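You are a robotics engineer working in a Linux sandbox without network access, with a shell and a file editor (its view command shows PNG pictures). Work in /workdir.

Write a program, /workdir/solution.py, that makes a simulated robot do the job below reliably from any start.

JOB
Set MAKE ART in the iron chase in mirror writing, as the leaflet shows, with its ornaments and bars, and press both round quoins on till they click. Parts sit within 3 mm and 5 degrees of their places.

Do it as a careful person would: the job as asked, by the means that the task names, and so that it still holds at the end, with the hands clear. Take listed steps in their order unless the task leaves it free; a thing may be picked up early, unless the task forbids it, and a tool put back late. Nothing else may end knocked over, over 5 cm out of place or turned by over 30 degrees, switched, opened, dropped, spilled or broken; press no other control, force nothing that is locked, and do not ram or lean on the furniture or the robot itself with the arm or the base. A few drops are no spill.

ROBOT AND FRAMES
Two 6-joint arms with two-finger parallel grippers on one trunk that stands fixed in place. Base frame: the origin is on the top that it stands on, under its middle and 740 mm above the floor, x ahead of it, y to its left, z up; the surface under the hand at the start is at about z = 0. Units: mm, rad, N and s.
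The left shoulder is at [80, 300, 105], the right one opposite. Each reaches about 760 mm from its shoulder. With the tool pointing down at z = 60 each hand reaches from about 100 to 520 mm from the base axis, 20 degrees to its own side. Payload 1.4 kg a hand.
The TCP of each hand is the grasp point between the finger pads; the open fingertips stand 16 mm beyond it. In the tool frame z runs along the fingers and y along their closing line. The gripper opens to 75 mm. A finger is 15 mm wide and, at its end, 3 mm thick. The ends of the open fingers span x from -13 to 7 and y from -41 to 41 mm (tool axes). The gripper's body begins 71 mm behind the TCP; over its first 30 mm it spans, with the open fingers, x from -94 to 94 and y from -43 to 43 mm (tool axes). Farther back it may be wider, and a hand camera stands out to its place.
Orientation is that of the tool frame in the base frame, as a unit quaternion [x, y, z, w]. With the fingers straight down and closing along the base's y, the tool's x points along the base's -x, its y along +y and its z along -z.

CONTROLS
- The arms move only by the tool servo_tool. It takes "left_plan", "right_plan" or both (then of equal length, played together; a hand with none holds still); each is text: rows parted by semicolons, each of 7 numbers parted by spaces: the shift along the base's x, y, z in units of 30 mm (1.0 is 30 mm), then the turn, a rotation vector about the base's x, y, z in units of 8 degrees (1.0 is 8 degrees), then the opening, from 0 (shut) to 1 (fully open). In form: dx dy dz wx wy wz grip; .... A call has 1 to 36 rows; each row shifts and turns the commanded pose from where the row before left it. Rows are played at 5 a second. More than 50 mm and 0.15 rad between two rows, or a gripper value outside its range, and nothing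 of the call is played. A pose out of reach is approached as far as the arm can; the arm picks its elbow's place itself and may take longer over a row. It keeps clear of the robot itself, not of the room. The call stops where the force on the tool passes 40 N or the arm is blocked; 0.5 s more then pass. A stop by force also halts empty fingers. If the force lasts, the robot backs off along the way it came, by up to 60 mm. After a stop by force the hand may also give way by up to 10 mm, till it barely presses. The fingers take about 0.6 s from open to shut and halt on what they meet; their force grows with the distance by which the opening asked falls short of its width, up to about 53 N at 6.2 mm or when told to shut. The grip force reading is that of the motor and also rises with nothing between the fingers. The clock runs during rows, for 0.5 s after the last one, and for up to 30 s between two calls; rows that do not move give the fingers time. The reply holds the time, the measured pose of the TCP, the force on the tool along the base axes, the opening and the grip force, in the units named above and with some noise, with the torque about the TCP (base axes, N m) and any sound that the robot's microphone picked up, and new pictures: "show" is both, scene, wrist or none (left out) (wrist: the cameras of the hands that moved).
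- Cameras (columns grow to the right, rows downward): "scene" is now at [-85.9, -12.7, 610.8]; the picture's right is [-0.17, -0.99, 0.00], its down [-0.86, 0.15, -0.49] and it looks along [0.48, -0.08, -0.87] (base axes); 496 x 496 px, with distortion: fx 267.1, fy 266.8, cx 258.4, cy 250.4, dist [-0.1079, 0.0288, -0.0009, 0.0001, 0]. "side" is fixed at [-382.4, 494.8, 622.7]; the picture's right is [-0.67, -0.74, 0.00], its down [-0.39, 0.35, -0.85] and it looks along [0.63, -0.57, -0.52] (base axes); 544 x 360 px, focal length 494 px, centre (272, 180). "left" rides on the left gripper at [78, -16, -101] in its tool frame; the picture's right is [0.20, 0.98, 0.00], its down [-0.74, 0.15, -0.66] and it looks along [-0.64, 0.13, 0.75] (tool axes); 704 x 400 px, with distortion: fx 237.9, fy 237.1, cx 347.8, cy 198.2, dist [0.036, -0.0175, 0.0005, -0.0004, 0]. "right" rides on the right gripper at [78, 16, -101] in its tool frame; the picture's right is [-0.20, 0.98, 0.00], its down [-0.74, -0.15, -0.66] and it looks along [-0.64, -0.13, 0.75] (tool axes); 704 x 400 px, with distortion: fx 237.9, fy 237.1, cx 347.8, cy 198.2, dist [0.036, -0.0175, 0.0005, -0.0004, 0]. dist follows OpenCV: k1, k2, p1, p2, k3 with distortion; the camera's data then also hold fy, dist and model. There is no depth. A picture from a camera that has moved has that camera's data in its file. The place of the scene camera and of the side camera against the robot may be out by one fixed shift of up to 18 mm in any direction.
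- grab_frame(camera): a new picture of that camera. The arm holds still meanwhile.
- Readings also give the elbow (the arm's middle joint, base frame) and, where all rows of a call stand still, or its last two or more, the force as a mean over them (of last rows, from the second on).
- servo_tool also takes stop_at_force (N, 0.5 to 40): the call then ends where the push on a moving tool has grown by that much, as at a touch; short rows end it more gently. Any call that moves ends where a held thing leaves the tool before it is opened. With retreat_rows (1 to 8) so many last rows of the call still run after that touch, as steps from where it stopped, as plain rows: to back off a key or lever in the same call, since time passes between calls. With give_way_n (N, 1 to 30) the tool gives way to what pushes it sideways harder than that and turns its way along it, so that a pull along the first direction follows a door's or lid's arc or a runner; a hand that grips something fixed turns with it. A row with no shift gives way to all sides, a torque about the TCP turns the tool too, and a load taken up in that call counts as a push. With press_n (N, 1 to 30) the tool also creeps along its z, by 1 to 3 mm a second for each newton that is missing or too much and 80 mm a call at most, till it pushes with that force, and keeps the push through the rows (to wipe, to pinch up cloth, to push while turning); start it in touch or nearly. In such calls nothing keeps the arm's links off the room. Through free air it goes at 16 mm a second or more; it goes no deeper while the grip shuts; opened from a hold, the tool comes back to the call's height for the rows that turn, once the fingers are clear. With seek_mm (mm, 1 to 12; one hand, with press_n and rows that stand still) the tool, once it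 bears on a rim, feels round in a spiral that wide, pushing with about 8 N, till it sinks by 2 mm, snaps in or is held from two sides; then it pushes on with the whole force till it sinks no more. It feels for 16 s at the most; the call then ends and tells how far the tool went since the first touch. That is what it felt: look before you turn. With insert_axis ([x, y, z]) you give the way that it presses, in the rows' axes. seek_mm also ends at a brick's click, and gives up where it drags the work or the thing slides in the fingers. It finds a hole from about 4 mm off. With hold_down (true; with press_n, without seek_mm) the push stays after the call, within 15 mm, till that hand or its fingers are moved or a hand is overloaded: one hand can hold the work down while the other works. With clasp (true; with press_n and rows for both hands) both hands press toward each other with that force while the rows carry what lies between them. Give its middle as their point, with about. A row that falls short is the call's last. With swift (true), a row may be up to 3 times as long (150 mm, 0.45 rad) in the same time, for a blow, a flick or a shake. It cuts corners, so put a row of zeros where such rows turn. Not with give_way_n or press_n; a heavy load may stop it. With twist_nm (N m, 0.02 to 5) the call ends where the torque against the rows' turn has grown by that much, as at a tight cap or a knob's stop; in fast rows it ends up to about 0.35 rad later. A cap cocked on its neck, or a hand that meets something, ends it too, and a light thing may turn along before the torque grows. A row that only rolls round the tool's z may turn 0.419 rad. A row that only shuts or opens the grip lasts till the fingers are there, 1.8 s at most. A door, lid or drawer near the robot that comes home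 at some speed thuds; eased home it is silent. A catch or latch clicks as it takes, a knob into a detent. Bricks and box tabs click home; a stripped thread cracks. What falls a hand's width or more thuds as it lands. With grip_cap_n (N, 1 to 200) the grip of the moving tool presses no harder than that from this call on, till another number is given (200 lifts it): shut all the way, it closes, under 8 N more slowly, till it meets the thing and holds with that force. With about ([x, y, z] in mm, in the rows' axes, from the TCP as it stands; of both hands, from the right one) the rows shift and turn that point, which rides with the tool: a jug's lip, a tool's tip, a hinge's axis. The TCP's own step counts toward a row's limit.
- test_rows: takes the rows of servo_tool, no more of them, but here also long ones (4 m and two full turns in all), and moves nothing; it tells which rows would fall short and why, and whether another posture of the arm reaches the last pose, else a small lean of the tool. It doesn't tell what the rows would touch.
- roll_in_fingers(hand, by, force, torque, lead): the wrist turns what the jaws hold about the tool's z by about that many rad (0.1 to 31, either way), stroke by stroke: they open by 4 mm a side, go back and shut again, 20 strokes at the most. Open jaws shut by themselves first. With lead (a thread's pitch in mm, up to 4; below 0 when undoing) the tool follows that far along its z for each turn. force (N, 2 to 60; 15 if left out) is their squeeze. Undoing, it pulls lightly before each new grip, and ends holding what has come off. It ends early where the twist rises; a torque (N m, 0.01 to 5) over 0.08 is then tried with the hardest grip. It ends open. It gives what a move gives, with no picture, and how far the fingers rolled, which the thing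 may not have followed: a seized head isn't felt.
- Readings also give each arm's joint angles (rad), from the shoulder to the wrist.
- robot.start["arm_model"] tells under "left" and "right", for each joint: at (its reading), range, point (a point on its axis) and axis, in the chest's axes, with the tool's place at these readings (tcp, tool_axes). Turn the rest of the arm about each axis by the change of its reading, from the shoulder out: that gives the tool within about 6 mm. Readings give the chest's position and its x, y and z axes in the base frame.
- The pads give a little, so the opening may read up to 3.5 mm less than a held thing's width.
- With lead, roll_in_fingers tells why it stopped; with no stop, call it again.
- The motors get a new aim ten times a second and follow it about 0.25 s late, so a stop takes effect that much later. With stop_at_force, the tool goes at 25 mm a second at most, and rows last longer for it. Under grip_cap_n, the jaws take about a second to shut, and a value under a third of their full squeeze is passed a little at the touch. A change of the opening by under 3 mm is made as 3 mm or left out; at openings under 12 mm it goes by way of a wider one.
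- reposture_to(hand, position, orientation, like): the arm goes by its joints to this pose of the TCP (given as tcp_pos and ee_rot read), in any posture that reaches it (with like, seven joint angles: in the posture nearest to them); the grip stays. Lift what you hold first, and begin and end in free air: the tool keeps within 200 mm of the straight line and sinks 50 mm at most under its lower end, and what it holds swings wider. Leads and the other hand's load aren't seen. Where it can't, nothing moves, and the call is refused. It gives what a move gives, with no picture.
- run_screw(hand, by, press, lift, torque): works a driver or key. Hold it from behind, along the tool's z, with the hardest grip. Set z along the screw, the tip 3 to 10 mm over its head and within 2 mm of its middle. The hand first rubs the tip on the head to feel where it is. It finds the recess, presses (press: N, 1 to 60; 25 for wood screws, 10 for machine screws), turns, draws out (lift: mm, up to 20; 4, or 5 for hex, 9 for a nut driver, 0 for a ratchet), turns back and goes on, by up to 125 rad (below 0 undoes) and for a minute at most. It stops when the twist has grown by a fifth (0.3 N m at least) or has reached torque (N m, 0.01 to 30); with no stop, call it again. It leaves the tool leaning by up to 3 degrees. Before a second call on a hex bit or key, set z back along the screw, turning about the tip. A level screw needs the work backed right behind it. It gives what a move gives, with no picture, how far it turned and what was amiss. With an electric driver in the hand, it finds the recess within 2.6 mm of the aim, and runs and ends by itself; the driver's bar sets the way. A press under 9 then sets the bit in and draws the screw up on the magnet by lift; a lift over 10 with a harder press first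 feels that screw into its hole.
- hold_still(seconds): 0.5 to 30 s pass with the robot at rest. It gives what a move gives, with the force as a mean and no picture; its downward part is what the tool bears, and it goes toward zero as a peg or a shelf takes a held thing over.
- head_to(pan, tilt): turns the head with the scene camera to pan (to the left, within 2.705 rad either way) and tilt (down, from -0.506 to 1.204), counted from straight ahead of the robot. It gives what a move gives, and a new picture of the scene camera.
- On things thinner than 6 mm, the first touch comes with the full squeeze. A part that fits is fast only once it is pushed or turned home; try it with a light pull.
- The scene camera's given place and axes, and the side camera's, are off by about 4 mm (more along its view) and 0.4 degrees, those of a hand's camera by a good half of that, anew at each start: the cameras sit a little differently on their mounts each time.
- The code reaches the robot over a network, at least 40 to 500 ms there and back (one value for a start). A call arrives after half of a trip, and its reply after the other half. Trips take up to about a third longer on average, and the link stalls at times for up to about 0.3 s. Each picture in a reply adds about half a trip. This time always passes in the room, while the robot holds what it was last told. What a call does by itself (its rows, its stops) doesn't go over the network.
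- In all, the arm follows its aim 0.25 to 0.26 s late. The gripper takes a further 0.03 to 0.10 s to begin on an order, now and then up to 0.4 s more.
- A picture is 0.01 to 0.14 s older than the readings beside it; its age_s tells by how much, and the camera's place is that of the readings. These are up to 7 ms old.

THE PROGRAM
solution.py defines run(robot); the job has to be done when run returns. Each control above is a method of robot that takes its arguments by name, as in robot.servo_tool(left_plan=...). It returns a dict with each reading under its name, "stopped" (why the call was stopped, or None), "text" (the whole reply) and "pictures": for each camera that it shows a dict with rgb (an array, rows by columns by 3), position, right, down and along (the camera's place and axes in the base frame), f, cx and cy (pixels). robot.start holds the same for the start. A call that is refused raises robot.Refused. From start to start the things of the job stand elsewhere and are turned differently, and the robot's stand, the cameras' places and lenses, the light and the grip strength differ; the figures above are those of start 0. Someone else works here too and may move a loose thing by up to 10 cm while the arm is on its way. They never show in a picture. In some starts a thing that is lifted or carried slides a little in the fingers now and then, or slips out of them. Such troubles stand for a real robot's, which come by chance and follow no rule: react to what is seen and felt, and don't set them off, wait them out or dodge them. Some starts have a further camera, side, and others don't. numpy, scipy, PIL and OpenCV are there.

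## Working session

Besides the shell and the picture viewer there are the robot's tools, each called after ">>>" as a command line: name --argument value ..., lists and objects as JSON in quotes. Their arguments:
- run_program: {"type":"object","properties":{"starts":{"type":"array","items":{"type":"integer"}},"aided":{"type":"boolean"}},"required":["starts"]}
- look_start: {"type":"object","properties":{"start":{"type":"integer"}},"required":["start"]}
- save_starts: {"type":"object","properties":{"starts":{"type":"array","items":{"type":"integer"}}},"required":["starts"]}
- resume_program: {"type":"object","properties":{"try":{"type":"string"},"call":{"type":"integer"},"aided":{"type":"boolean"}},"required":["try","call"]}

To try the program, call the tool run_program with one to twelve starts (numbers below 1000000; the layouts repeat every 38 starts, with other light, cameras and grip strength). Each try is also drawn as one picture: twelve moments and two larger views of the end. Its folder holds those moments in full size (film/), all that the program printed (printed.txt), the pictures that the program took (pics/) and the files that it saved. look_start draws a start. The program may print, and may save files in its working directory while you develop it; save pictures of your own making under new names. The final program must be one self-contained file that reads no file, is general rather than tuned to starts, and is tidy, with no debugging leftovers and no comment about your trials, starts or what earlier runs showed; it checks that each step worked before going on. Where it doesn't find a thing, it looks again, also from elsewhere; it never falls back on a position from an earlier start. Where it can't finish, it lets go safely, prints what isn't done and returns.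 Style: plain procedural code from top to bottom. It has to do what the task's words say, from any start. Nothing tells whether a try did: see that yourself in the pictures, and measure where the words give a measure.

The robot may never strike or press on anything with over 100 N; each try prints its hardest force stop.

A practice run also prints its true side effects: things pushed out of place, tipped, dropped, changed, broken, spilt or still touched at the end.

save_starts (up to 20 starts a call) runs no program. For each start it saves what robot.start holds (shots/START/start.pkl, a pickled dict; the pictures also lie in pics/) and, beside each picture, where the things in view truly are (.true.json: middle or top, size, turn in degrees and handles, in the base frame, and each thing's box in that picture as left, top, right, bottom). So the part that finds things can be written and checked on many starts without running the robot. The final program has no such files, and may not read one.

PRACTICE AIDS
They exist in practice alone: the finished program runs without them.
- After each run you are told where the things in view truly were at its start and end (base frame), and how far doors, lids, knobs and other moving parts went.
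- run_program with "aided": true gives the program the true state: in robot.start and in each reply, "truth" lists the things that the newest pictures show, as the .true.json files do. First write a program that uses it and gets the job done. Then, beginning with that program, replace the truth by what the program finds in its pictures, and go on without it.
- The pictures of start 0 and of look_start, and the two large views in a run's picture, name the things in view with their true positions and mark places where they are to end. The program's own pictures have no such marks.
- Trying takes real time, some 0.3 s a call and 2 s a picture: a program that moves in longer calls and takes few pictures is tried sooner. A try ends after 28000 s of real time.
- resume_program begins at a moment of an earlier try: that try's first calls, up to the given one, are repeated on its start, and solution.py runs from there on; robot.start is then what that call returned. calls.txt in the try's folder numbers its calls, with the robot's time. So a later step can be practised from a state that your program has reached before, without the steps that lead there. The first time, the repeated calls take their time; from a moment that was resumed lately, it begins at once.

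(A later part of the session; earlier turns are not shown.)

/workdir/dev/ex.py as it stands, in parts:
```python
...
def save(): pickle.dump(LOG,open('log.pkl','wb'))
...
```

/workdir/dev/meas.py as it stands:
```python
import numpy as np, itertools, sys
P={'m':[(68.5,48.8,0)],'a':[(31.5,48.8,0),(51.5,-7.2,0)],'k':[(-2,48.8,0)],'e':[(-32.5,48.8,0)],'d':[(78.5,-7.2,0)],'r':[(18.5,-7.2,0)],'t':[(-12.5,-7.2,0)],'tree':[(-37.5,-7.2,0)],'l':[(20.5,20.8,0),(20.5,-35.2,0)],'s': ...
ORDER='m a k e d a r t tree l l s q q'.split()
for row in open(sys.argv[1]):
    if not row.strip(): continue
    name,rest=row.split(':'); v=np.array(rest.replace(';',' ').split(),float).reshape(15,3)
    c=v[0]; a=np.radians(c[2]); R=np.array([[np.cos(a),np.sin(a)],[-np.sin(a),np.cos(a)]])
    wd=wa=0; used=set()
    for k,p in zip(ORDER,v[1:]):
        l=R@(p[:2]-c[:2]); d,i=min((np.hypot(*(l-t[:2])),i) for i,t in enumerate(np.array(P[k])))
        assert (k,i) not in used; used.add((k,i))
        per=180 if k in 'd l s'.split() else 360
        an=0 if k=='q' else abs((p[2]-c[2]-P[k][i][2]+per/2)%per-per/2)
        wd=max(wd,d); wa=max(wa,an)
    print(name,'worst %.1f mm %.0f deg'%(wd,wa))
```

>>> run_program --starts '[4040,4041,4042,4043,4044,4045,4046,4047,4048,4049,4050,4051]'

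```text
start 4040: the program ran to its end; ended at 1879 s after 907 calls; force stops 0; side effects: none; picture: runs/066_start4040/film.png
truly, at the start (base frame, mm): iron chase middle [338.0, -131.0, 8.0], turned -94.0 degrees; letter m block middle [369.0, 94.0, 12.0], turned -148.0 degrees; letter a block middle [566.0, 111.0, 12.0], turned 179.0 degrees; letter k block middle [559.0, -5.0, 12.0], turned 36.0 degrees; letter e block middle [195.0, 285.0, 12.0], turned -32.0 degrees; diamond ornament block middle [301.0, 49.0, 12.0], turned 15.0 degrees; letter a block middle [323.0, 172.0, 12.0], turned 179.0 degrees; letter r block middle [250.0, 189.0, 12.0], turned -61.0 degrees; letter t block middle [107.0, 25.0, 12.0], turned 93.0 degrees; tree ornament block middle [480.0, -102.0, 12.0], turned 91.0 degrees; long spacing bar middle [315.0, -345.0, 7.0], turned -161.0 degrees; long spacing bar middle [277.0, -273.0, 7.0], turned 180.0 degrees; side bar middle [137.0, -122.0, 7.0], turned 88.0 degrees; round quoin middle [196.0, -419.0, 10.0], turned -126.0 degrees; round quoin middle [419.0, -394.0, 10.0], turned -122.0 degrees; leaflet middle [644.0, -271.0, 133.0], turned -96.0 degrees
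truly, at the end (base frame, mm): iron chase middle [338.0, -131.0, 8.0], turned -94.0 degrees; letter m block middle [382.0, -203.0, 17.0], turned -94.0 degrees; letter a block middle [327.0, -183.0, 17.0], turned -94.0 degrees; letter k block middle [387.0, -133.0, 17.0], turned -94.0 degrees; letter e block middle [389.0, -102.0, 17.0], turned -94.0 degrees; diamond ornament block middle [325.0, -209.0, 17.0], turned 86.0 degrees; letter a block middle [385.0, -166.0, 17.0], turned -94.0 degrees; letter r block middle [329.0, -150.0, 17.0], turned -94.0 degrees; letter t block middle [331.0, -119.0, 17.0], turned -94.0 degrees; tree ornament block middle [333.0, -94.0, 17.0], turned -94.0 degrees; long spacing bar middle [357.0, -153.0, 12.0], turned -94.0 degrees; long spacing bar middle [301.0, -149.0, 12.0], turned -94.0 degrees; side bar middle [356.0, -78.0, 12.0], turned -5.0 degrees; round quoin middle [280.0, -148.0, 15.0], turned -152.0 degrees; round quoin middle [357.0, -57.0, 15.0], turned -121.0 degrees; leaflet middle [644.0, -271.0, 133.0], turned -96.0 degrees
The form is set and both quoins have clicked.

start 4041: the program ran to its end; ended at 1776 s after 1121 calls; force stops 0; side effects: none; picture: runs/066_start4041/film.png
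truly, at the start (base frame, mm): iron chase middle [184.0, -72.0, 8.0], turned -164.0 degrees; letter m block middle [368.0, 339.0, 12.0], turned -153.0 degrees; letter a block middle [219.0, 295.0, 12.0], turned 109.0 degrees; letter k block middle [509.0, 307.0, 12.0], turned -115.0 degrees; letter e block middle [277.0, 228.0, 12.0], turned 66.0 degrees; diamond ornament block middle [308.0, 126.0, 12.0], turned -141.0 degrees; letter a block middle [220.0, 381.0, 12.0], turned -94.0 degrees; letter r block middle [448.0, 101.0, 12.0], turned -15.0 degrees; letter t block middle [177.0, 123.0, 12.0], turned -12.0 degrees; tree ornament block middle [286.0, 320.0, 12.0], turned 25.0 degrees; long spacing bar middle [403.0, -178.0, 7.0], turned -10.0 degrees; long spacing bar middle [460.0, 10.0, 7.0], turned 155.0 degrees; side bar middle [412.0, -342.0, 7.0], turned 167.0 degrees; round quoin middle [285.0, -261.0, 10.0], turned 111.0 degrees; round quoin middle [461.0, -63.0, 10.0], turned 32.0 degrees; ink tin middle [699.0, 320.0, 28.0], turned 0.0 degrees
truly, at the end (base frame, mm): iron chase middle [184.0, -72.0, 8.0], turned -164.0 degrees; letter m block middle [132.0, -138.0, 17.0], turned -164.0 degrees; letter a block middle [132.0, -79.0, 17.0], turned -164.0 degrees; letter k block middle [200.0, -118.0, 17.0], turned -164.0 degrees; letter e block middle [229.0, -110.0, 17.0], turned -164.0 degrees; diamond ornament block middle [106.0, -87.0, 17.0], turned -164.0 degrees; letter a block middle [167.0, -128.0, 17.0], turned -164.0 degrees; letter r block middle [164.0, -70.0, 17.0], turned -164.0 degrees; letter t block middle [194.0, -62.0, 17.0], turned -164.0 degrees; tree ornament block middle [218.0, -55.0, 17.0], turned -164.0 degrees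; long spacing bar middle [170.0, -98.0, 12.0], turned 16.0 degrees; long spacing bar middle [155.0, -44.0, 12.0], turned -164.0 degrees; side bar middle [241.0, -71.0, 12.0], turned -74.0 degrees; round quoin middle [261.0, -64.0, 15.0], turned 7.0 degrees; round quoin middle [149.0, -23.0, 15.0], turned 2.0 degrees
The form is set and both quoins have clicked.

start 4042: the program ran to its end; ended at 1741 s after 1066 calls; force stops 0; side effects: none; picture: runs/066_start4042/film.png
truly, at the start (base frame, mm): iron chase middle [313.0, -203.0, 8.0], turned 10.0 degrees; letter m block middle [469.0, -174.0, 12.0], turned 12.0 degrees; letter a block middle [338.0, -35.0, 12.0], turned 55.0 degrees; letter k block middle [403.0, -22.0, 12.0], turned 93.0 degrees; letter e block middle [142.0, -145.0, 12.0], turned -169.0 degrees; diamond ornament block middle [159.0, -276.0, 12.0], turned -98.0 degrees; letter a block middle [163.0, 203.0, 12.0], turned 110.0 degrees; letter r block middle [509.0, 65.0, 12.0], turned 29.0 degrees; letter t block middle [483.0, 174.0, 12.0], turned 147.0 degrees; tree ornament block middle [112.0, -40.0, 12.0], turned 5.0 degrees; long spacing bar middle [238.0, -395.0, 7.0], turned -118.0 degrees; long spacing bar middle [328.0, -439.0, 7.0], turned -92.0 degrees; side bar middle [410.0, -430.0, 7.0], turned 177.0 degrees; round quoin middle [436.0, -598.0, 10.0], turned 94.0 degrees; round quoin middle [489.0, -339.0, 10.0], turned -134.0 degrees; leaflet middle [654.0, -170.0, 133.0], turned -93.0 degrees
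truly, at the end (base frame, mm): iron chase middle [313.0, -203.0, 8.0], turned 10.0 degrees; letter m block middle [372.0, -142.0, 17.0], turned 10.0 degrees; letter a block middle [336.0, -149.0, 17.0], turned 10.0 degrees; letter k block middle [303.0, -155.0, 17.0], turned 10.0 degrees; letter e block middle [273.0, -160.0, 17.0], turned 10.0 degrees; diamond ornament block middle [392.0, -195.0, 17.0], turned -170.0 degrees; letter a block middle [366.0, -200.0, 17.0], turned 10.0 degrees; letter r block middle [333.0, -206.0, 17.0], turned 10.0 degrees; letter t block middle [303.0, -212.0, 17.0], turned 10.0 degrees; tree ornament block middle [278.0, -216.0, 17.0], turned 10.0 degrees; long spacing bar middle [330.0, -178.0, 12.0], turned -170.0 degrees; long spacing bar middle [340.0, -233.0, 12.0], turned 10.0 degrees; side bar middle [257.0, -198.0, 12.0], turned -81.0 degrees; round quoin middle [343.0, -255.0, 15.0], turned -58.0 degrees; round quoin middle [236.0, -202.0, 15.0], turned -18.0 degrees
The form is set and both quoins have clicked.

start 4043: the program ran to its end; ended at 1576 s after 757 calls; force stops 0; side effects: none; picture: runs/066_start4043/film.png
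truly, at the start (base frame, mm): iron chase middle [423.0, -299.0, 8.0], turned -86.0 degrees; letter m block middle [272.0, -284.0, 12.0], turned -144.0 degrees; letter a block middle [288.0, 10.0, 12.0], turned 151.0 degrees; letter k block middle [114.0, -115.0, 12.0], turned -171.0 degrees; letter e block middle [431.0, -121.0, 12.0], turned -7.0 degrees; diamond ornament block middle [41.0, -157.0, 12.0], turned -38.0 degrees; letter a block middle [202.0, 20.0, 12.0], turned -76.0 degrees; letter r block middle [245.0, -155.0, 12.0], turned -165.0 degrees; letter t block middle [473.0, -53.0, 12.0], turned 147.0 degrees; tree ornament block middle [557.0, -91.0, 12.0], turned -126.0 degrees; long spacing bar middle [224.0, -576.0, 7.0], turned -107.0 degrees; long spacing bar middle [438.0, -578.0, 7.0], turned 107.0 degrees; side bar middle [315.0, -463.0, 7.0], turned -175.0 degrees; round quoin middle [358.0, -572.0, 10.0], turned 141.0 degrees; round quoin middle [183.0, -446.0, 10.0], turned 134.0 degrees; ink tin middle [699.0, 220.0, 28.0], turned 0.0 degrees
truly, at the end (base frame, mm): iron chase middle [423.0, -299.0, 8.0], turned -86.0 degrees; letter m block middle [477.0, -364.0, 17.0], turned -86.0 degrees; letter a block middle [420.0, -352.0, 17.0], turned -86.0 degrees; letter k block middle [472.0, -293.0, 17.0], turned -86.0 degrees; letter e block middle [469.0, -263.0, 17.0], turned -86.0 degrees; diamond ornament block middle [422.0, -378.0, 17.0], turned 94.0 degrees; letter a block middle [474.0, -327.0, 17.0], turned -86.0 degrees; letter r block middle [417.0, -319.0, 17.0], turned -86.0 degrees; letter t block middle [415.0, -288.0, 17.0], turned -86.0 degrees; tree ornament block middle [413.0, -263.0, 17.0], turned -86.0 degrees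; long spacing bar middle [445.0, -318.0, 12.0], turned -86.0 degrees; long spacing bar middle [389.0, -322.0, 12.0], turned -86.0 degrees; side bar middle [434.0, -243.0, 12.0], turned -176.0 degrees; round quoin middle [368.0, -324.0, 15.0], turned -83.0 degrees; round quoin middle [431.0, -223.0, 15.0], turned -179.0 degrees; leaflet middle [654.0, -345.0, 133.0], turned -88.0 degrees
The form is set and both quoins have clicked.

start 4044: the program ran to its end; ended at 1685 s after 760 calls; force stops 0; side effects: none; picture: runs/066_start4044/film.png
truly, at the start (base frame, mm): iron chase middle [356.0, -5.0, 8.0], turned 5.0 degrees; letter m block middle [160.0, -47.0, 12.0], turned 50.0 degrees; letter a block middle [347.0, 273.0, 12.0], turned 98.0 degrees; letter k block middle [221.0, 124.0, 12.0], turned -171.0 degrees; letter e block middle [502.0, 155.0, 12.0], turned 87.0 degrees; diamond ornament block middle [441.0, 314.0, 12.0], turned 175.0 degrees; letter a block middle [471.0, 252.0, 12.0], turned -161.0 degrees; letter r block middle [151.0, -124.0, 12.0], turned 79.0 degrees; letter t block middle [406.0, 179.0, 12.0], turned 172.0 degrees; tree ornament block middle [184.0, 61.0, 12.0], turned 175.0 degrees; long spacing bar middle [237.0, -295.0, 7.0], turned -83.0 degrees; long spacing bar middle [461.0, -234.0, 7.0], turned -162.0 degrees; side bar middle [496.0, -398.0, 7.0], turned 121.0 degrees; round quoin middle [322.0, -172.0, 10.0], turned -77.0 degrees; round quoin middle [484.0, -145.0, 10.0], turned 7.0 degrees; ink tin middle [699.0, 320.0, 28.0], turned 0.0 degrees
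truly, at the end (base frame, mm): iron chase middle [356.0, -5.0, 8.0], turned 5.0 degrees; letter m block middle [420.0, 50.0, 17.0], turned 5.0 degrees; letter a block middle [383.0, 46.0, 17.0], turned 5.0 degrees; letter k block middle [349.0, 43.0, 17.0], turned 5.0 degrees; letter e block middle [319.0, 40.0, 17.0], turned 5.0 degrees; diamond ornament block middle [435.0, -5.0, 17.0], turned -175.0 degrees; letter a block middle [408.0, -8.0, 17.0], turned 5.0 degrees; letter r block middle [376.0, -11.0, 17.0], turned 5.0 degrees; letter t block middle [345.0, -13.0, 17.0], turned 5.0 degrees; tree ornament block middle [320.0, -16.0, 17.0], turned 5.0 degrees; long spacing bar middle [380.0, -38.0, 12.0], turned -175.0 degrees; long spacing bar middle [374.0, 17.0, 12.0], turned -175.0 degrees; side bar middle [300.0, 4.0, 12.0], turned -86.0 degrees; round quoin middle [279.0, 2.0, 15.0], turned -164.0 degrees; round quoin middle [381.0, -60.0, 15.0], turned -22.0 degrees
The form is set and both quoins have clicked.

start 4045: the program ran to its end; ended at 1694 s after 948 calls; force stops 0; side effects: none; picture: runs/066_start4045/film.png
truly, at the start (base frame, mm): iron chase middle [365.0, -277.0, 8.0], turned 100.0 degrees; letter m block middle [123.0, -112.0, 12.0], turned -177.0 degrees; letter a block middle [474.0, -78.0, 12.0], turned -113.0 degrees; letter k block middle [335.0, -534.0, 12.0], turned 163.0 degrees; letter e block middle [305.0, -71.0, 12.0], turned 157.0 degrees; diamond ornament block middle [202.0, -308.0, 12.0], turned 16.0 degrees; letter a block middle [172.0, -43.0, 12.0], turned 0.0 degrees; letter r block middle [145.0, -417.0, 12.0], turned -169.0 degrees; letter t block middle [299.0, 57.0,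 12.0], turned -133.0 degrees; tree ornament block middle [216.0, 47.0, 12.0], turned -86.0 degrees; long spacing bar middle [226.0, -473.0, 7.0], turned -57.0 degrees; long spacing bar middle [385.0, -711.0, 7.0], turned 5.0 degrees; side bar middle [432.0, -594.0, 7.0], turned -151.0 degrees; round quoin middle [345.0, -475.0, 10.0], turned 59.0 degrees; round quoin middle [505.0, -472.0, 10.0], turned -97.0 degrees; ink tin middle [699.0, 220.0, 28.0], turned 0.0 degrees
truly, at the end (base frame, mm): iron chase middle [365.0, -277.0, 8.0], turned 100.0 degrees; letter m block middle [304.0, -218.0, 17.0], turned 100.0 degrees; letter a block middle [362.0, -224.0, 17.0], turned 100.0 degrees; letter k block middle [317.0, -287.0, 17.0], turned 100.0 degrees; letter e block middle [322.0, -318.0, 17.0], turned 100.0 degrees; diamond ornament block middle [358.0, -198.0, 17.0], turned 100.0 degrees; letter a block middle [311.0, -254.0, 17.0], turned 100.0 degrees; letter r block middle [368.0, -257.0, 17.0], turned 100.0 degrees; letter t block middle [374.0, -287.0, 17.0], turned 100.0 degrees; tree ornament block middle [378.0, -312.0, 17.0], turned 100.0 degrees; long spacing bar middle [340.0, -260.0, 12.0], turned 100.0 degrees; long spacing bar middle [396.0, -250.0, 12.0], turned 100.0 degrees; side bar middle [360.0, -333.0, 12.0], turned -170.0 degrees; round quoin middle [364.0, -354.0, 15.0], turned 56.0 degrees; round quoin middle [417.0, -247.0, 15.0], turned -87.0 degrees; leaflet middle [651.0, -355.0, 133.0], turned -90.0 degrees
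Trying again: lost sight of the R
Trying again: lost sight of the chase
Trying again: the tree was laid aside and has to be read anew
The form is set and both quoins have clicked.

start 4046: the program ran to its end; ended at 1439 s after 747 calls; force stops 0; side effects: none; picture: runs/066_start4046/film.png
truly, at the start (base frame, mm): iron chase middle [349.0, -40.0, 8.0], turned -90.0 degrees; letter m block middle [249.0, 193.0, 12.0], turned -111.0 degrees; letter a block middle [301.0, 291.0, 12.0], turned -100.0 degrees; letter k block middle [99.0, 7.0, 12.0], turned -178.0 degrees; letter e block middle [200.0, -29.0, 12.0], turned -53.0 degrees; diamond ornament block middle [447.0, 315.0, 12.0], turned 152.0 degrees; letter a block middle [234.0, 336.0, 12.0], turned 106.0 degrees; letter r block middle [371.0, 245.0, 12.0], turned 44.0 degrees; letter t block middle [498.0, 200.0, 12.0], turned -178.0 degrees; tree ornament block middle [393.0, 128.0, 12.0], turned -25.0 degrees; long spacing bar middle [221.0, -194.0, 7.0], turned -82.0 degrees; long spacing bar middle [313.0, -255.0, 7.0], turned 67.0 degrees; side bar middle [422.0, -310.0, 7.0], turned -42.0 degrees; round quoin middle [481.0, 25.0, 10.0], turned -76.0 degrees; round quoin middle [442.0, -392.0, 10.0], turned -94.0 degrees; ink tin middle [699.0, 320.0, 28.0], turned 0.0 degrees
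truly, at the end (base frame, mm): iron chase middle [349.0, -40.0, 8.0], turned -90.0 degrees; letter m block middle [398.0, -109.0, 17.0], turned -90.0 degrees; letter a block middle [398.0, -72.0, 17.0], turned -90.0 degrees; letter k block middle [398.0, -38.0, 17.0], turned -90.0 degrees; letter e block middle [398.0, -8.0, 17.0], turned -90.0 degrees; diamond ornament block middle [342.0, -119.0, 17.0], turned 90.0 degrees; letter a block middle [342.0, -92.0, 17.0], turned -90.0 degrees; letter r block middle [342.0, -59.0, 17.0], turned -90.0 degrees; letter t block middle [342.0, -28.0, 17.0], turned -90.0 degrees; tree ornament block middle [342.0, -3.0, 17.0], turned -90.0 degrees; long spacing bar middle [314.0, -61.0, 12.0], turned -90.0 degrees; long spacing bar middle [370.0, -61.0, 12.0], turned 90.0 degrees; side bar middle [363.0, 14.0, 12.0], turned 0.0 degrees; round quoin middle [292.0, -60.0, 15.0], turned -64.0 degrees; round quoin middle [363.0, 35.0, 15.0], turned -63.0 degrees
The form is set and both quoins have clicked.

start 4047: the program ran to its end; ended at 1988 s after 1013 calls; force stops 0; side effects: none; picture: runs/066_start4047/film.png
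truly, at the start (base frame, mm): iron chase middle [352.0, -188.0, 8.0], turned -54.0 degrees; letter m block middle [193.0, -27.0, 12.0], turned 3.0 degrees; letter a block middle [76.0, -108.0, 12.0], turned 81.0 degrees; letter k block middle [275.0, 77.0, 12.0], turned -82.0 degrees; letter e block middle [492.0, -15.0, 12.0], turned 27.0 degrees; diamond ornament block middle [117.0, -58.0, 12.0], turned -140.0 degrees; letter a block middle [146.0, 156.0, 12.0], turned 99.0 degrees; letter r block middle [309.0, -2.0, 12.0], turned -50.0 degrees; letter t block middle [411.0, 15.0, 12.0], turned 32.0 degrees; tree ornament block middle [445.0, 179.0, 12.0], turned 149.0 degrees; long spacing bar middle [450.0, -446.0, 7.0], turned -6.0 degrees; long spacing bar middle [615.0, -409.0, 7.0], turned 152.0 degrees; side bar middle [532.0, -170.0, 7.0], turned 142.0 degrees; round quoin middle [640.0, -262.0, 10.0], turned 63.0 degrees; round quoin middle [563.0, -304.0, 10.0], turned -70.0 degrees; ink tin middle [409.0, 367.0, 28.0], turned 45.0 degrees
truly, at the end (base frame, mm): iron chase middle [353.0, -188.0, 8.0], turned -54.0 degrees; letter m block middle [432.0, -215.0, 17.0], turned -54.0 degrees; letter a block middle [411.0, -185.0, 17.0], turned -54.0 degrees; letter k block middle [391.0, -158.0, 17.0], turned -54.0 degrees; letter e block middle [373.0, -133.0, 17.0], turned -54.0 degrees; diamond ornament block middle [393.0, -256.0, 17.0], turned 126.0 degrees; letter a block middle [377.0, -234.0, 17.0], turned -54.0 degrees; letter r block middle [358.0, -208.0, 17.0], turned -54.0 degrees; letter t block middle [340.0, -182.0, 17.0], turned -54.0 degrees; tree ornament block middle [325.0, -162.0, 17.0], turned -54.0 degrees; long spacing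 bar middle [382.0, -192.0, 12.0], turned -54.0 degrees; long spacing bar middle [336.0, -225.0, 12.0], turned 126.0 degrees; side bar middle [333.0, -135.0, 12.0], turned -145.0 degrees; round quoin middle [318.0, -237.0, 15.0], turned 114.0 degrees; round quoin middle [320.0, -118.0, 15.0], turned -89.0 degrees; ink tin middle [268.0, 508.0, 28.0], turned 45.0 degrees
Trying again: lost sight of the tree
The form is set and both quoins have clicked.

start 4048: the simulator could not run this start; take another

start 4049: the program ran to its end; ended at 1696 s after 1017 calls; force stops 0; side effects: none; picture: runs/066_start4049/film.png
truly, at the start (base frame, mm): iron chase middle [274.0, 246.0, 8.0], turned -91.0 degrees; letter m block middle [245.0, 413.0, 12.0], turned -114.0 degrees; letter a block middle [427.0, 467.0, 12.0], turned -44.0 degrees; letter k block middle [255.0, 486.0, 12.0], turned 36.0 degrees; letter e block middle [146.0, 373.0, 12.0], turned 65.0 degrees; diamond ornament block middle [394.0, 602.0, 12.0], turned 126.0 degrees; letter a block middle [330.0, 572.0, 12.0], turned 130.0 degrees; letter r block middle [359.0, 451.0, 12.0], turned 141.0 degrees; letter t block middle [205.0, 561.0, 12.0], turned -177.0 degrees; tree ornament block middle [32.0, 466.0, 12.0], turned -116.0 degrees; long spacing bar middle [196.0, 30.0, 7.0], turned -78.0 degrees; long spacing bar middle [417.0, 103.0, 7.0], turned 121.0 degrees; side bar middle [313.0, -36.0, 7.0], turned -176.0 degrees; round quoin middle [420.0, 294.0, 10.0], turned -130.0 degrees; round quoin middle [366.0, -100.0, 10.0], turned -146.0 degrees
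truly, at the end (base frame, mm): iron chase middle [274.0, 246.0, 8.0], turned -91.0 degrees; letter m block middle [321.0, 176.0, 17.0], turned -91.0 degrees; letter a block middle [266.0, 194.0, 17.0], turned -91.0 degrees; letter k block middle [323.0, 247.0, 17.0], turned -91.0 degrees; letter e block middle [324.0, 277.0, 17.0], turned -91.0 degrees; diamond ornament block middle [265.0, 167.0, 17.0], turned 89.0 degrees; letter a block middle [322.0, 213.0, 17.0], turned -91.0 degrees; letter r block middle [267.0, 227.0, 17.0], turned -91.0 degrees; letter t block middle [267.0, 258.0, 17.0], turned -91.0 degrees; tree ornament block middle [268.0, 283.0, 17.0], turned -91.0 degrees; long spacing bar middle [294.0, 225.0, 12.0], turned 89.0 degrees; long spacing bar middle [238.0, 226.0, 12.0], turned 89.0 degrees; side bar middle [290.0, 301.0, 12.0], turned 178.0 degrees; round quoin middle [290.0, 321.0, 15.0], turned -148.0 degrees; round quoin middle [217.0, 227.0, 15.0], turned -60.0 degrees; leaflet middle [589.0, 253.0, 133.0], turned -88.0 degrees
The form is set and both quoins have clicked.

start 4050: the program ran to its end; ended at 1715 s after 773 calls; force stops 0; side effects: none; picture: runs/066_start4050/film.png
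truly, at the start (base frame, mm): iron chase middle [310.0, -39.0, 8.0], turned -100.0 degrees; letter m block middle [382.0, 131.0, 12.0], turned 169.0 degrees; letter a block middle [141.0, 129.0, 12.0], turned 44.0 degrees; letter k block middle [448.0, -11.0, 12.0], turned -5.0 degrees; letter e block middle [124.0, 14.0, 12.0], turned 116.0 degrees; diamond ornament block middle [349.0, 250.0, 12.0], turned -101.0 degrees; letter a block middle [600.0, 177.0, 12.0], turned 147.0 degrees; letter r block middle [306.0, 397.0, 12.0], turned -128.0 degrees; letter t block middle [453.0, 71.0, 12.0], turned -97.0 degrees; tree ornament block middle [471.0, 368.0, 12.0], turned -160.0 degrees; long spacing bar middle [204.0, -186.0, 7.0], turned 1.0 degrees; long spacing bar middle [375.0, -227.0, 7.0], turned -180.0 degrees; side bar middle [332.0, -371.0, 7.0], turned 154.0 degrees; round quoin middle [490.0, -72.0, 10.0], turned -19.0 degrees; round quoin middle [501.0, -165.0, 10.0], turned 3.0 degrees; ink tin middle [699.0, 320.0, 28.0], turned 0.0 degrees
truly, at the end (base frame, mm): iron chase middle [310.0, -39.0, 8.0], turned -100.0 degrees; letter m block middle [346.0, -115.0, 17.0], turned -100.0 degrees; letter a block middle [353.0, -79.0, 17.0], turned -100.0 degrees; letter k block middle [358.0, -46.0, 17.0], turned -100.0 degrees; letter e block middle [364.0, -15.0, 17.0], turned -100.0 degrees; diamond ornament block middle [289.0, -115.0, 17.0], turned 80.0 degrees; letter a block middle [294.0, -89.0, 17.0], turned -100.0 degrees; letter r block middle [300.0, -56.0, 17.0], turned -100.0 degrees; letter t block middle [305.0, -25.0, 17.0], turned -100.0 degrees; tree ornament block middle [309.0, 0.0, 17.0], turned -100.0 degrees; long spacing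 bar middle [271.0, -53.0, 12.0], turned 80.0 degrees; long spacing bar middle [327.0, -63.0, 12.0], turned -100.0 degrees; side bar middle [333.0, 12.0, 12.0], turned 170.0 degrees; round quoin middle [250.0, -49.0, 15.0], turned -87.0 degrees; round quoin middle [337.0, 33.0, 15.0], turned 47.0 degrees
The form is set and both quoins have clicked.

start 4051: the program ran to its end; ended at 1531 s after 817 calls; force stops 0; side effects: none; picture: runs/066_start4051/film.png
truly, at the start (base frame, mm): iron chase middle [329.0, -153.0, 8.0], turned -87.0 degrees; letter m block middle [257.0, 10.0, 12.0], turned -38.0 degrees; letter a block middle [493.0, 42.0, 12.0], turned 39.0 degrees; letter k block middle [155.0, -23.0, 12.0], turned -27.0 degrees; letter e block middle [385.0, 27.0, 12.0], turned 121.0 degrees; diamond ornament block middle [267.0, 98.0, 12.0], turned 138.0 degrees; letter a block middle [305.0, 183.0, 12.0], turned -95.0 degrees; letter r block middle [105.0, 94.0, 12.0], turned 151.0 degrees; letter t block middle [437.0, 267.0, 12.0], turned -81.0 degrees; tree ornament block middle [453.0, 116.0, 12.0], turned 58.0 degrees; long spacing bar middle [175.0, -368.0, 7.0], turned -73.0 degrees; long spacing bar middle [416.0, -466.0, 7.0], turned 28.0 degrees; side bar middle [361.0, -333.0, 7.0], turned -29.0 degrees; round quoin middle [201.0, -184.0, 10.0], turned -94.0 degrees; round quoin middle [497.0, -134.0, 10.0], turned -10.0 degrees; leaflet middle [641.0, -242.0, 133.0], turned -94.0 degrees
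truly, at the end (base frame, mm): iron chase middle [329.0, -153.0, 8.0], turned -87.0 degrees; letter m block middle [381.0, -220.0, 17.0], turned -87.0 degrees; letter a block middle [325.0, -206.0, 17.0], turned -87.0 degrees; letter k block middle [378.0, -149.0, 17.0], turned -87.0 degrees; letter e block middle [377.0, -119.0, 17.0], turned -87.0 degrees; diamond ornament block middle [326.0, -233.0, 17.0], turned 93.0 degrees; letter a block middle [380.0, -183.0, 17.0], turned -87.0 degrees; letter r block middle [323.0, -173.0, 17.0], turned -87.0 degrees; letter t block middle [322.0, -142.0, 17.0], turned -87.0 degrees; tree ornament block middle [320.0, -117.0, 17.0], turned -87.0 degrees; long spacing bar middle [295.0, -175.0, 12.0], turned 93.0 degrees; long spacing bar middle [351.0, -173.0, 12.0], turned 93.0 degrees; side bar middle [341.0, -98.0, 12.0], turned 2.0 degrees; round quoin middle [340.0, -77.0, 15.0], turned -141.0 degrees; round quoin middle [274.0, -176.0, 15.0], turned -137.0 degrees; leaflet middle [641.0, -242.0, 133.0], turned -94.0 degrees
Trying again: lost sight of the E
The form is set and both quoins have clicked.
```

```bash
cd /workdir; cat > /tmp/m066.txt <<'E'
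4040: 338 -131 -94; 382 -203 -94; 327 -183 -94; 387 -133 -94; 389 -102 -94; 325 -209 86; 385 -166 -94; 329 -150 -94; 331 -119 -94; 333 -94 -94; 357 -153 -94; 301 -149 -94; 356 -78 -5; 280 -148 0; 357 -57 0
4041: 184 -72 -164; 132 -138 -164; 132 -79 -164; 200 -118 -164; 229 -110 -164; 106 -87 -164; 167 -128 -164; 164 -70 -164; 194 -62 -164; 218 -55 -164; 170 -98 16; 155 -44 -164; 241 -71 -74; 261 -64 0; 149 -23 0
4042: 313 -203 10; 372 -142 10; 336 -149 10; 303 -155 10; 273 -160 10; 392 -195 -170; 366 -200 10; 333 -206 10; 303 -212 10; 278 -216 10; 330 -178 -170; 340 -233 10; 257 -198 -81; 343 -255 0; 236 -202 0
4043: 423 -299 -86; 477 -364 -86; 420 -352 -86; 472 -293 -86; 469 -263 -86; 422 -378 94; 474 -327 -86; 417 -319 -86; 415 -288 -86; 413 -263 -86; 445 -318 -86; 389 -322 -86; 434 -243 -176; 368 -324 0; 431 -223 0
4044: 356 -5 5; 420 50 5; 383 46 5; 349 43 5; 319 40 5; 435 -5 -175; 408 -8 5; 376 -11 5; 345 -13 5; 320 -16 5; 380 -38 -175; 374 17 -175; 300 4 -86; 279 2 0; 381 -60 0
4045: 365 -277 100; 304 -218 100; 362 -224 100; 317 -287 100; 322 -318 100; 358 -198 100; 311 -254 100; 368 -257 100; 374 -287 100; 378 -312 100; 340 -260 100; 396 -250 100; 360 -333 -170; 364 -354 0; 417 -247 0
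4046: 349 -40 -90; 398 -109 -90; 398 -72 -90; 398 -38 -90; 398 -8 -90; 342 -119 90; 342 -92 -90; 342 -59 -90; 342 -28 -90; 342 -3 -90; 314 -61 -90; 370 -61 90; 363 14 0; 292 -60 0; 363 35 0
4047: 353 -188 -54; 432 -215 -54; 411 -185 -54; 391 -158 -54; 373 -133 -54; 393 -256 126; 377 -234 -54; 358 -208 -54; 340 -182 -54; 325 -162 -54; 382 -192 -54; 336 -225 126; 333 -135 -145; 318 -237 0; 320 -118 0
4049: 274 246 -91; 321 176 -91; 266 194 -91; 323 247 -91; 324 277 -91; 265 167 89; 322 213 -91; 267 227 -91; 267 258 -91; 268 283 -91; 294 225 89; 238 226 89; 290 301 178; 290 321 0; 217 227 0
4050: 310 -39 -100; 346 -115 -100; 353 -79 -100; 358 -46 -100; 364 -15 -100; 289 -115 80; 294 -89 -100; 300 -56 -100; 305 -25 -100; 309 0 -100; 271 -53 80; 327 -63 -100; 333 12 170; 250 -49 0; 337 33 0
4051: 329 -153 -87; 381 -220 -87; 325 -206 -87; 378 -149 -87; 377 -119 -87; 326 -233 93; 380 -183 -87; 323 -173 -87; 322 -142 -87; 320 -117 -87; 295 -175 93; 351 -173 93; 341 -98 2; 340 -77 0; 274 -176 0
E
python3 dev/meas.py /tmp/m066.txt; ls runs/066_start4047 runs/066_start4047/film; ls runs | grep 066; for s in 4045 4047 4051; do echo == $s; cat runs/066_start$s/printed.txt; done
```

```text
4040 worst 1.2 mm 1 deg
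4041 worst 1.0 mm 0 deg
4042 worst 1.5 mm 1 deg
4043 worst 1.3 mm 0 deg
4044 worst 1.1 mm 1 deg
4045 worst 1.5 mm 0 deg
4046 worst 0.9 mm 0 deg
4047 worst 1.5 mm 1 deg
4049 worst 0.9 mm 1 deg
4050 worst 1.0 mm 0 deg
4051 worst 1.4 mm 1 deg
runs/066_start4047:
calls.txt
film
film.png
pics
printed.txt
solution.py

runs/066_start4047/film:
00_0s.png
01_56s.png
02_95s.png
03_197s.png
04_305s.png
05_471s.png
06_658s.png
07_811s.png
08_1002s.png
09_1376s.png
10_1694s.png
11_1988s.png
059_start3066
066_start4040
066_start4041
066_start4042
066_start4043
066_start4044
066_start4045
066_start4046
066_start4047
066_start4049
066_start4050
066_start4051
== 4045
Trying again: lost sight of the R
Trying again: lost sight of the chase
Trying again: the tree was laid aside and has to be read anew
The form is set and both quoins have clicked.
== 4047
Trying again: lost sight of the tree
The form is set and both quoins have clicked.
== 4051
Trying again: lost sight of the E
The form is set and both quoins have clicked.
```

View /workdir/runs/066_start4047/film.png

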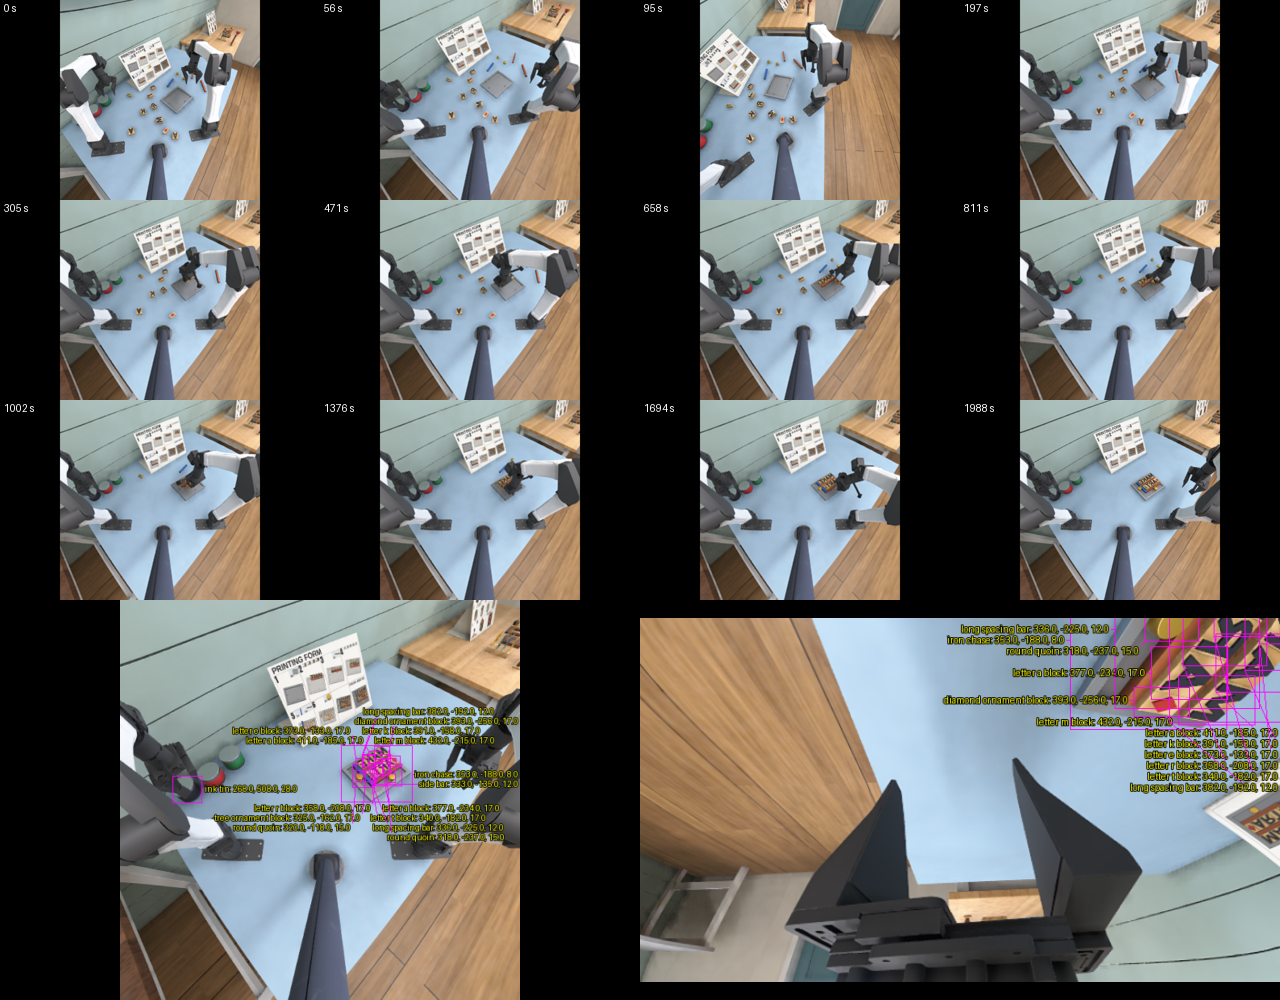

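```bash
cd /workdir; python3 - <<'E'
from PIL import Image
fs=['runs/066_start4047/film/01_56s.png','runs/066_start4047/film/03_197s.png','runs/066_start4047/film/11_1988s.png']
ims=[Image.open(f).convert('RGB') for f in ['runs/066_start4047/film/00_0s.png']+fs[1:]]
print([i.size for i in ims])
W=sum(i.size[0] for i in ims); o=Image.new('RGB',(W,ims[0].size[1])); x=0
for i in ims: o.paste(i,(x,0)); x+=i.size[0]
o.save('/tmp/v4047.png')
E
grep -n "laid aside" -B25 -A6 solution.py | sed -n 1,120p; head -5 runs/066_start4045/calls.txt; grep -il "thud\|slip\|leaves" runs/066_start*/calls.txt; grep -ih "thud\|slip\|left the\|leaves" runs/066_start*/calls.txt | head
```

```text
[(640, 400), (640, 400), (640, 400)]
2281-                if there is not None:
2282-                    offsets[part.place].append(np.hstack(offset_of(part)) if there else np.full(3, np.inf))
2283-                part.seat = seat_of(part.place)
2284-    for part in seated:
2285-        if len(offsets[part.place]) > 1:
2286-            x, y, skew = np.percentile(np.abs(offsets[part.place]), 50, axis=0, method='lower')
2287-            part.done = np.hypot(x, y) < limit and skew < .08
2288-    if not all(part.done for part in seated):
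2289-        for kind in LENGTHWISE:
2290-            push_anew(job, kind)
2291-
2292-
2293-def recover(job):
2294-    """Frees the hand and looks where the trouble was, and at the form if that may have been disturbed."""
2295-    job.unsure |= in_chase(job, tool_pose(job, job.arms[job.hand])[:3, 3])
2296-    rise(job, job.arms[job.hand])
2297-    if job.chase_lost:
2298-        find_chase_again(job)
2299-    if job.fallen is not None:
2300-        kind, job.fallen = job.fallen, None
2301-        fish_out(job, kind, job.lost_at)
2302-    arm = job.arms[job.hand]
2303-    if arm.load is not None:
2304-        part = arm.load
2305-        put_aside(job, arm)
2306:        lose(job, part, part.pose, 'the %s was laid aside and has to be read anew')
2307-    set_opening(job, arm, 75)
2308-    if job.lost_at is not None:
2309-        view, job.lost_at = look_at(job, arm, job.lost_at), None
2310-        if view is not None:
2311-            note_parts(job, view)
2312-    if job.unsure and any(part.done for part in job.parts):
1 0.9 s test_rows
2 1.2 s test_rows
3 4.8 s servo_tool
4 6.4 s servo_tool
5 6.7 s grab_frame
```

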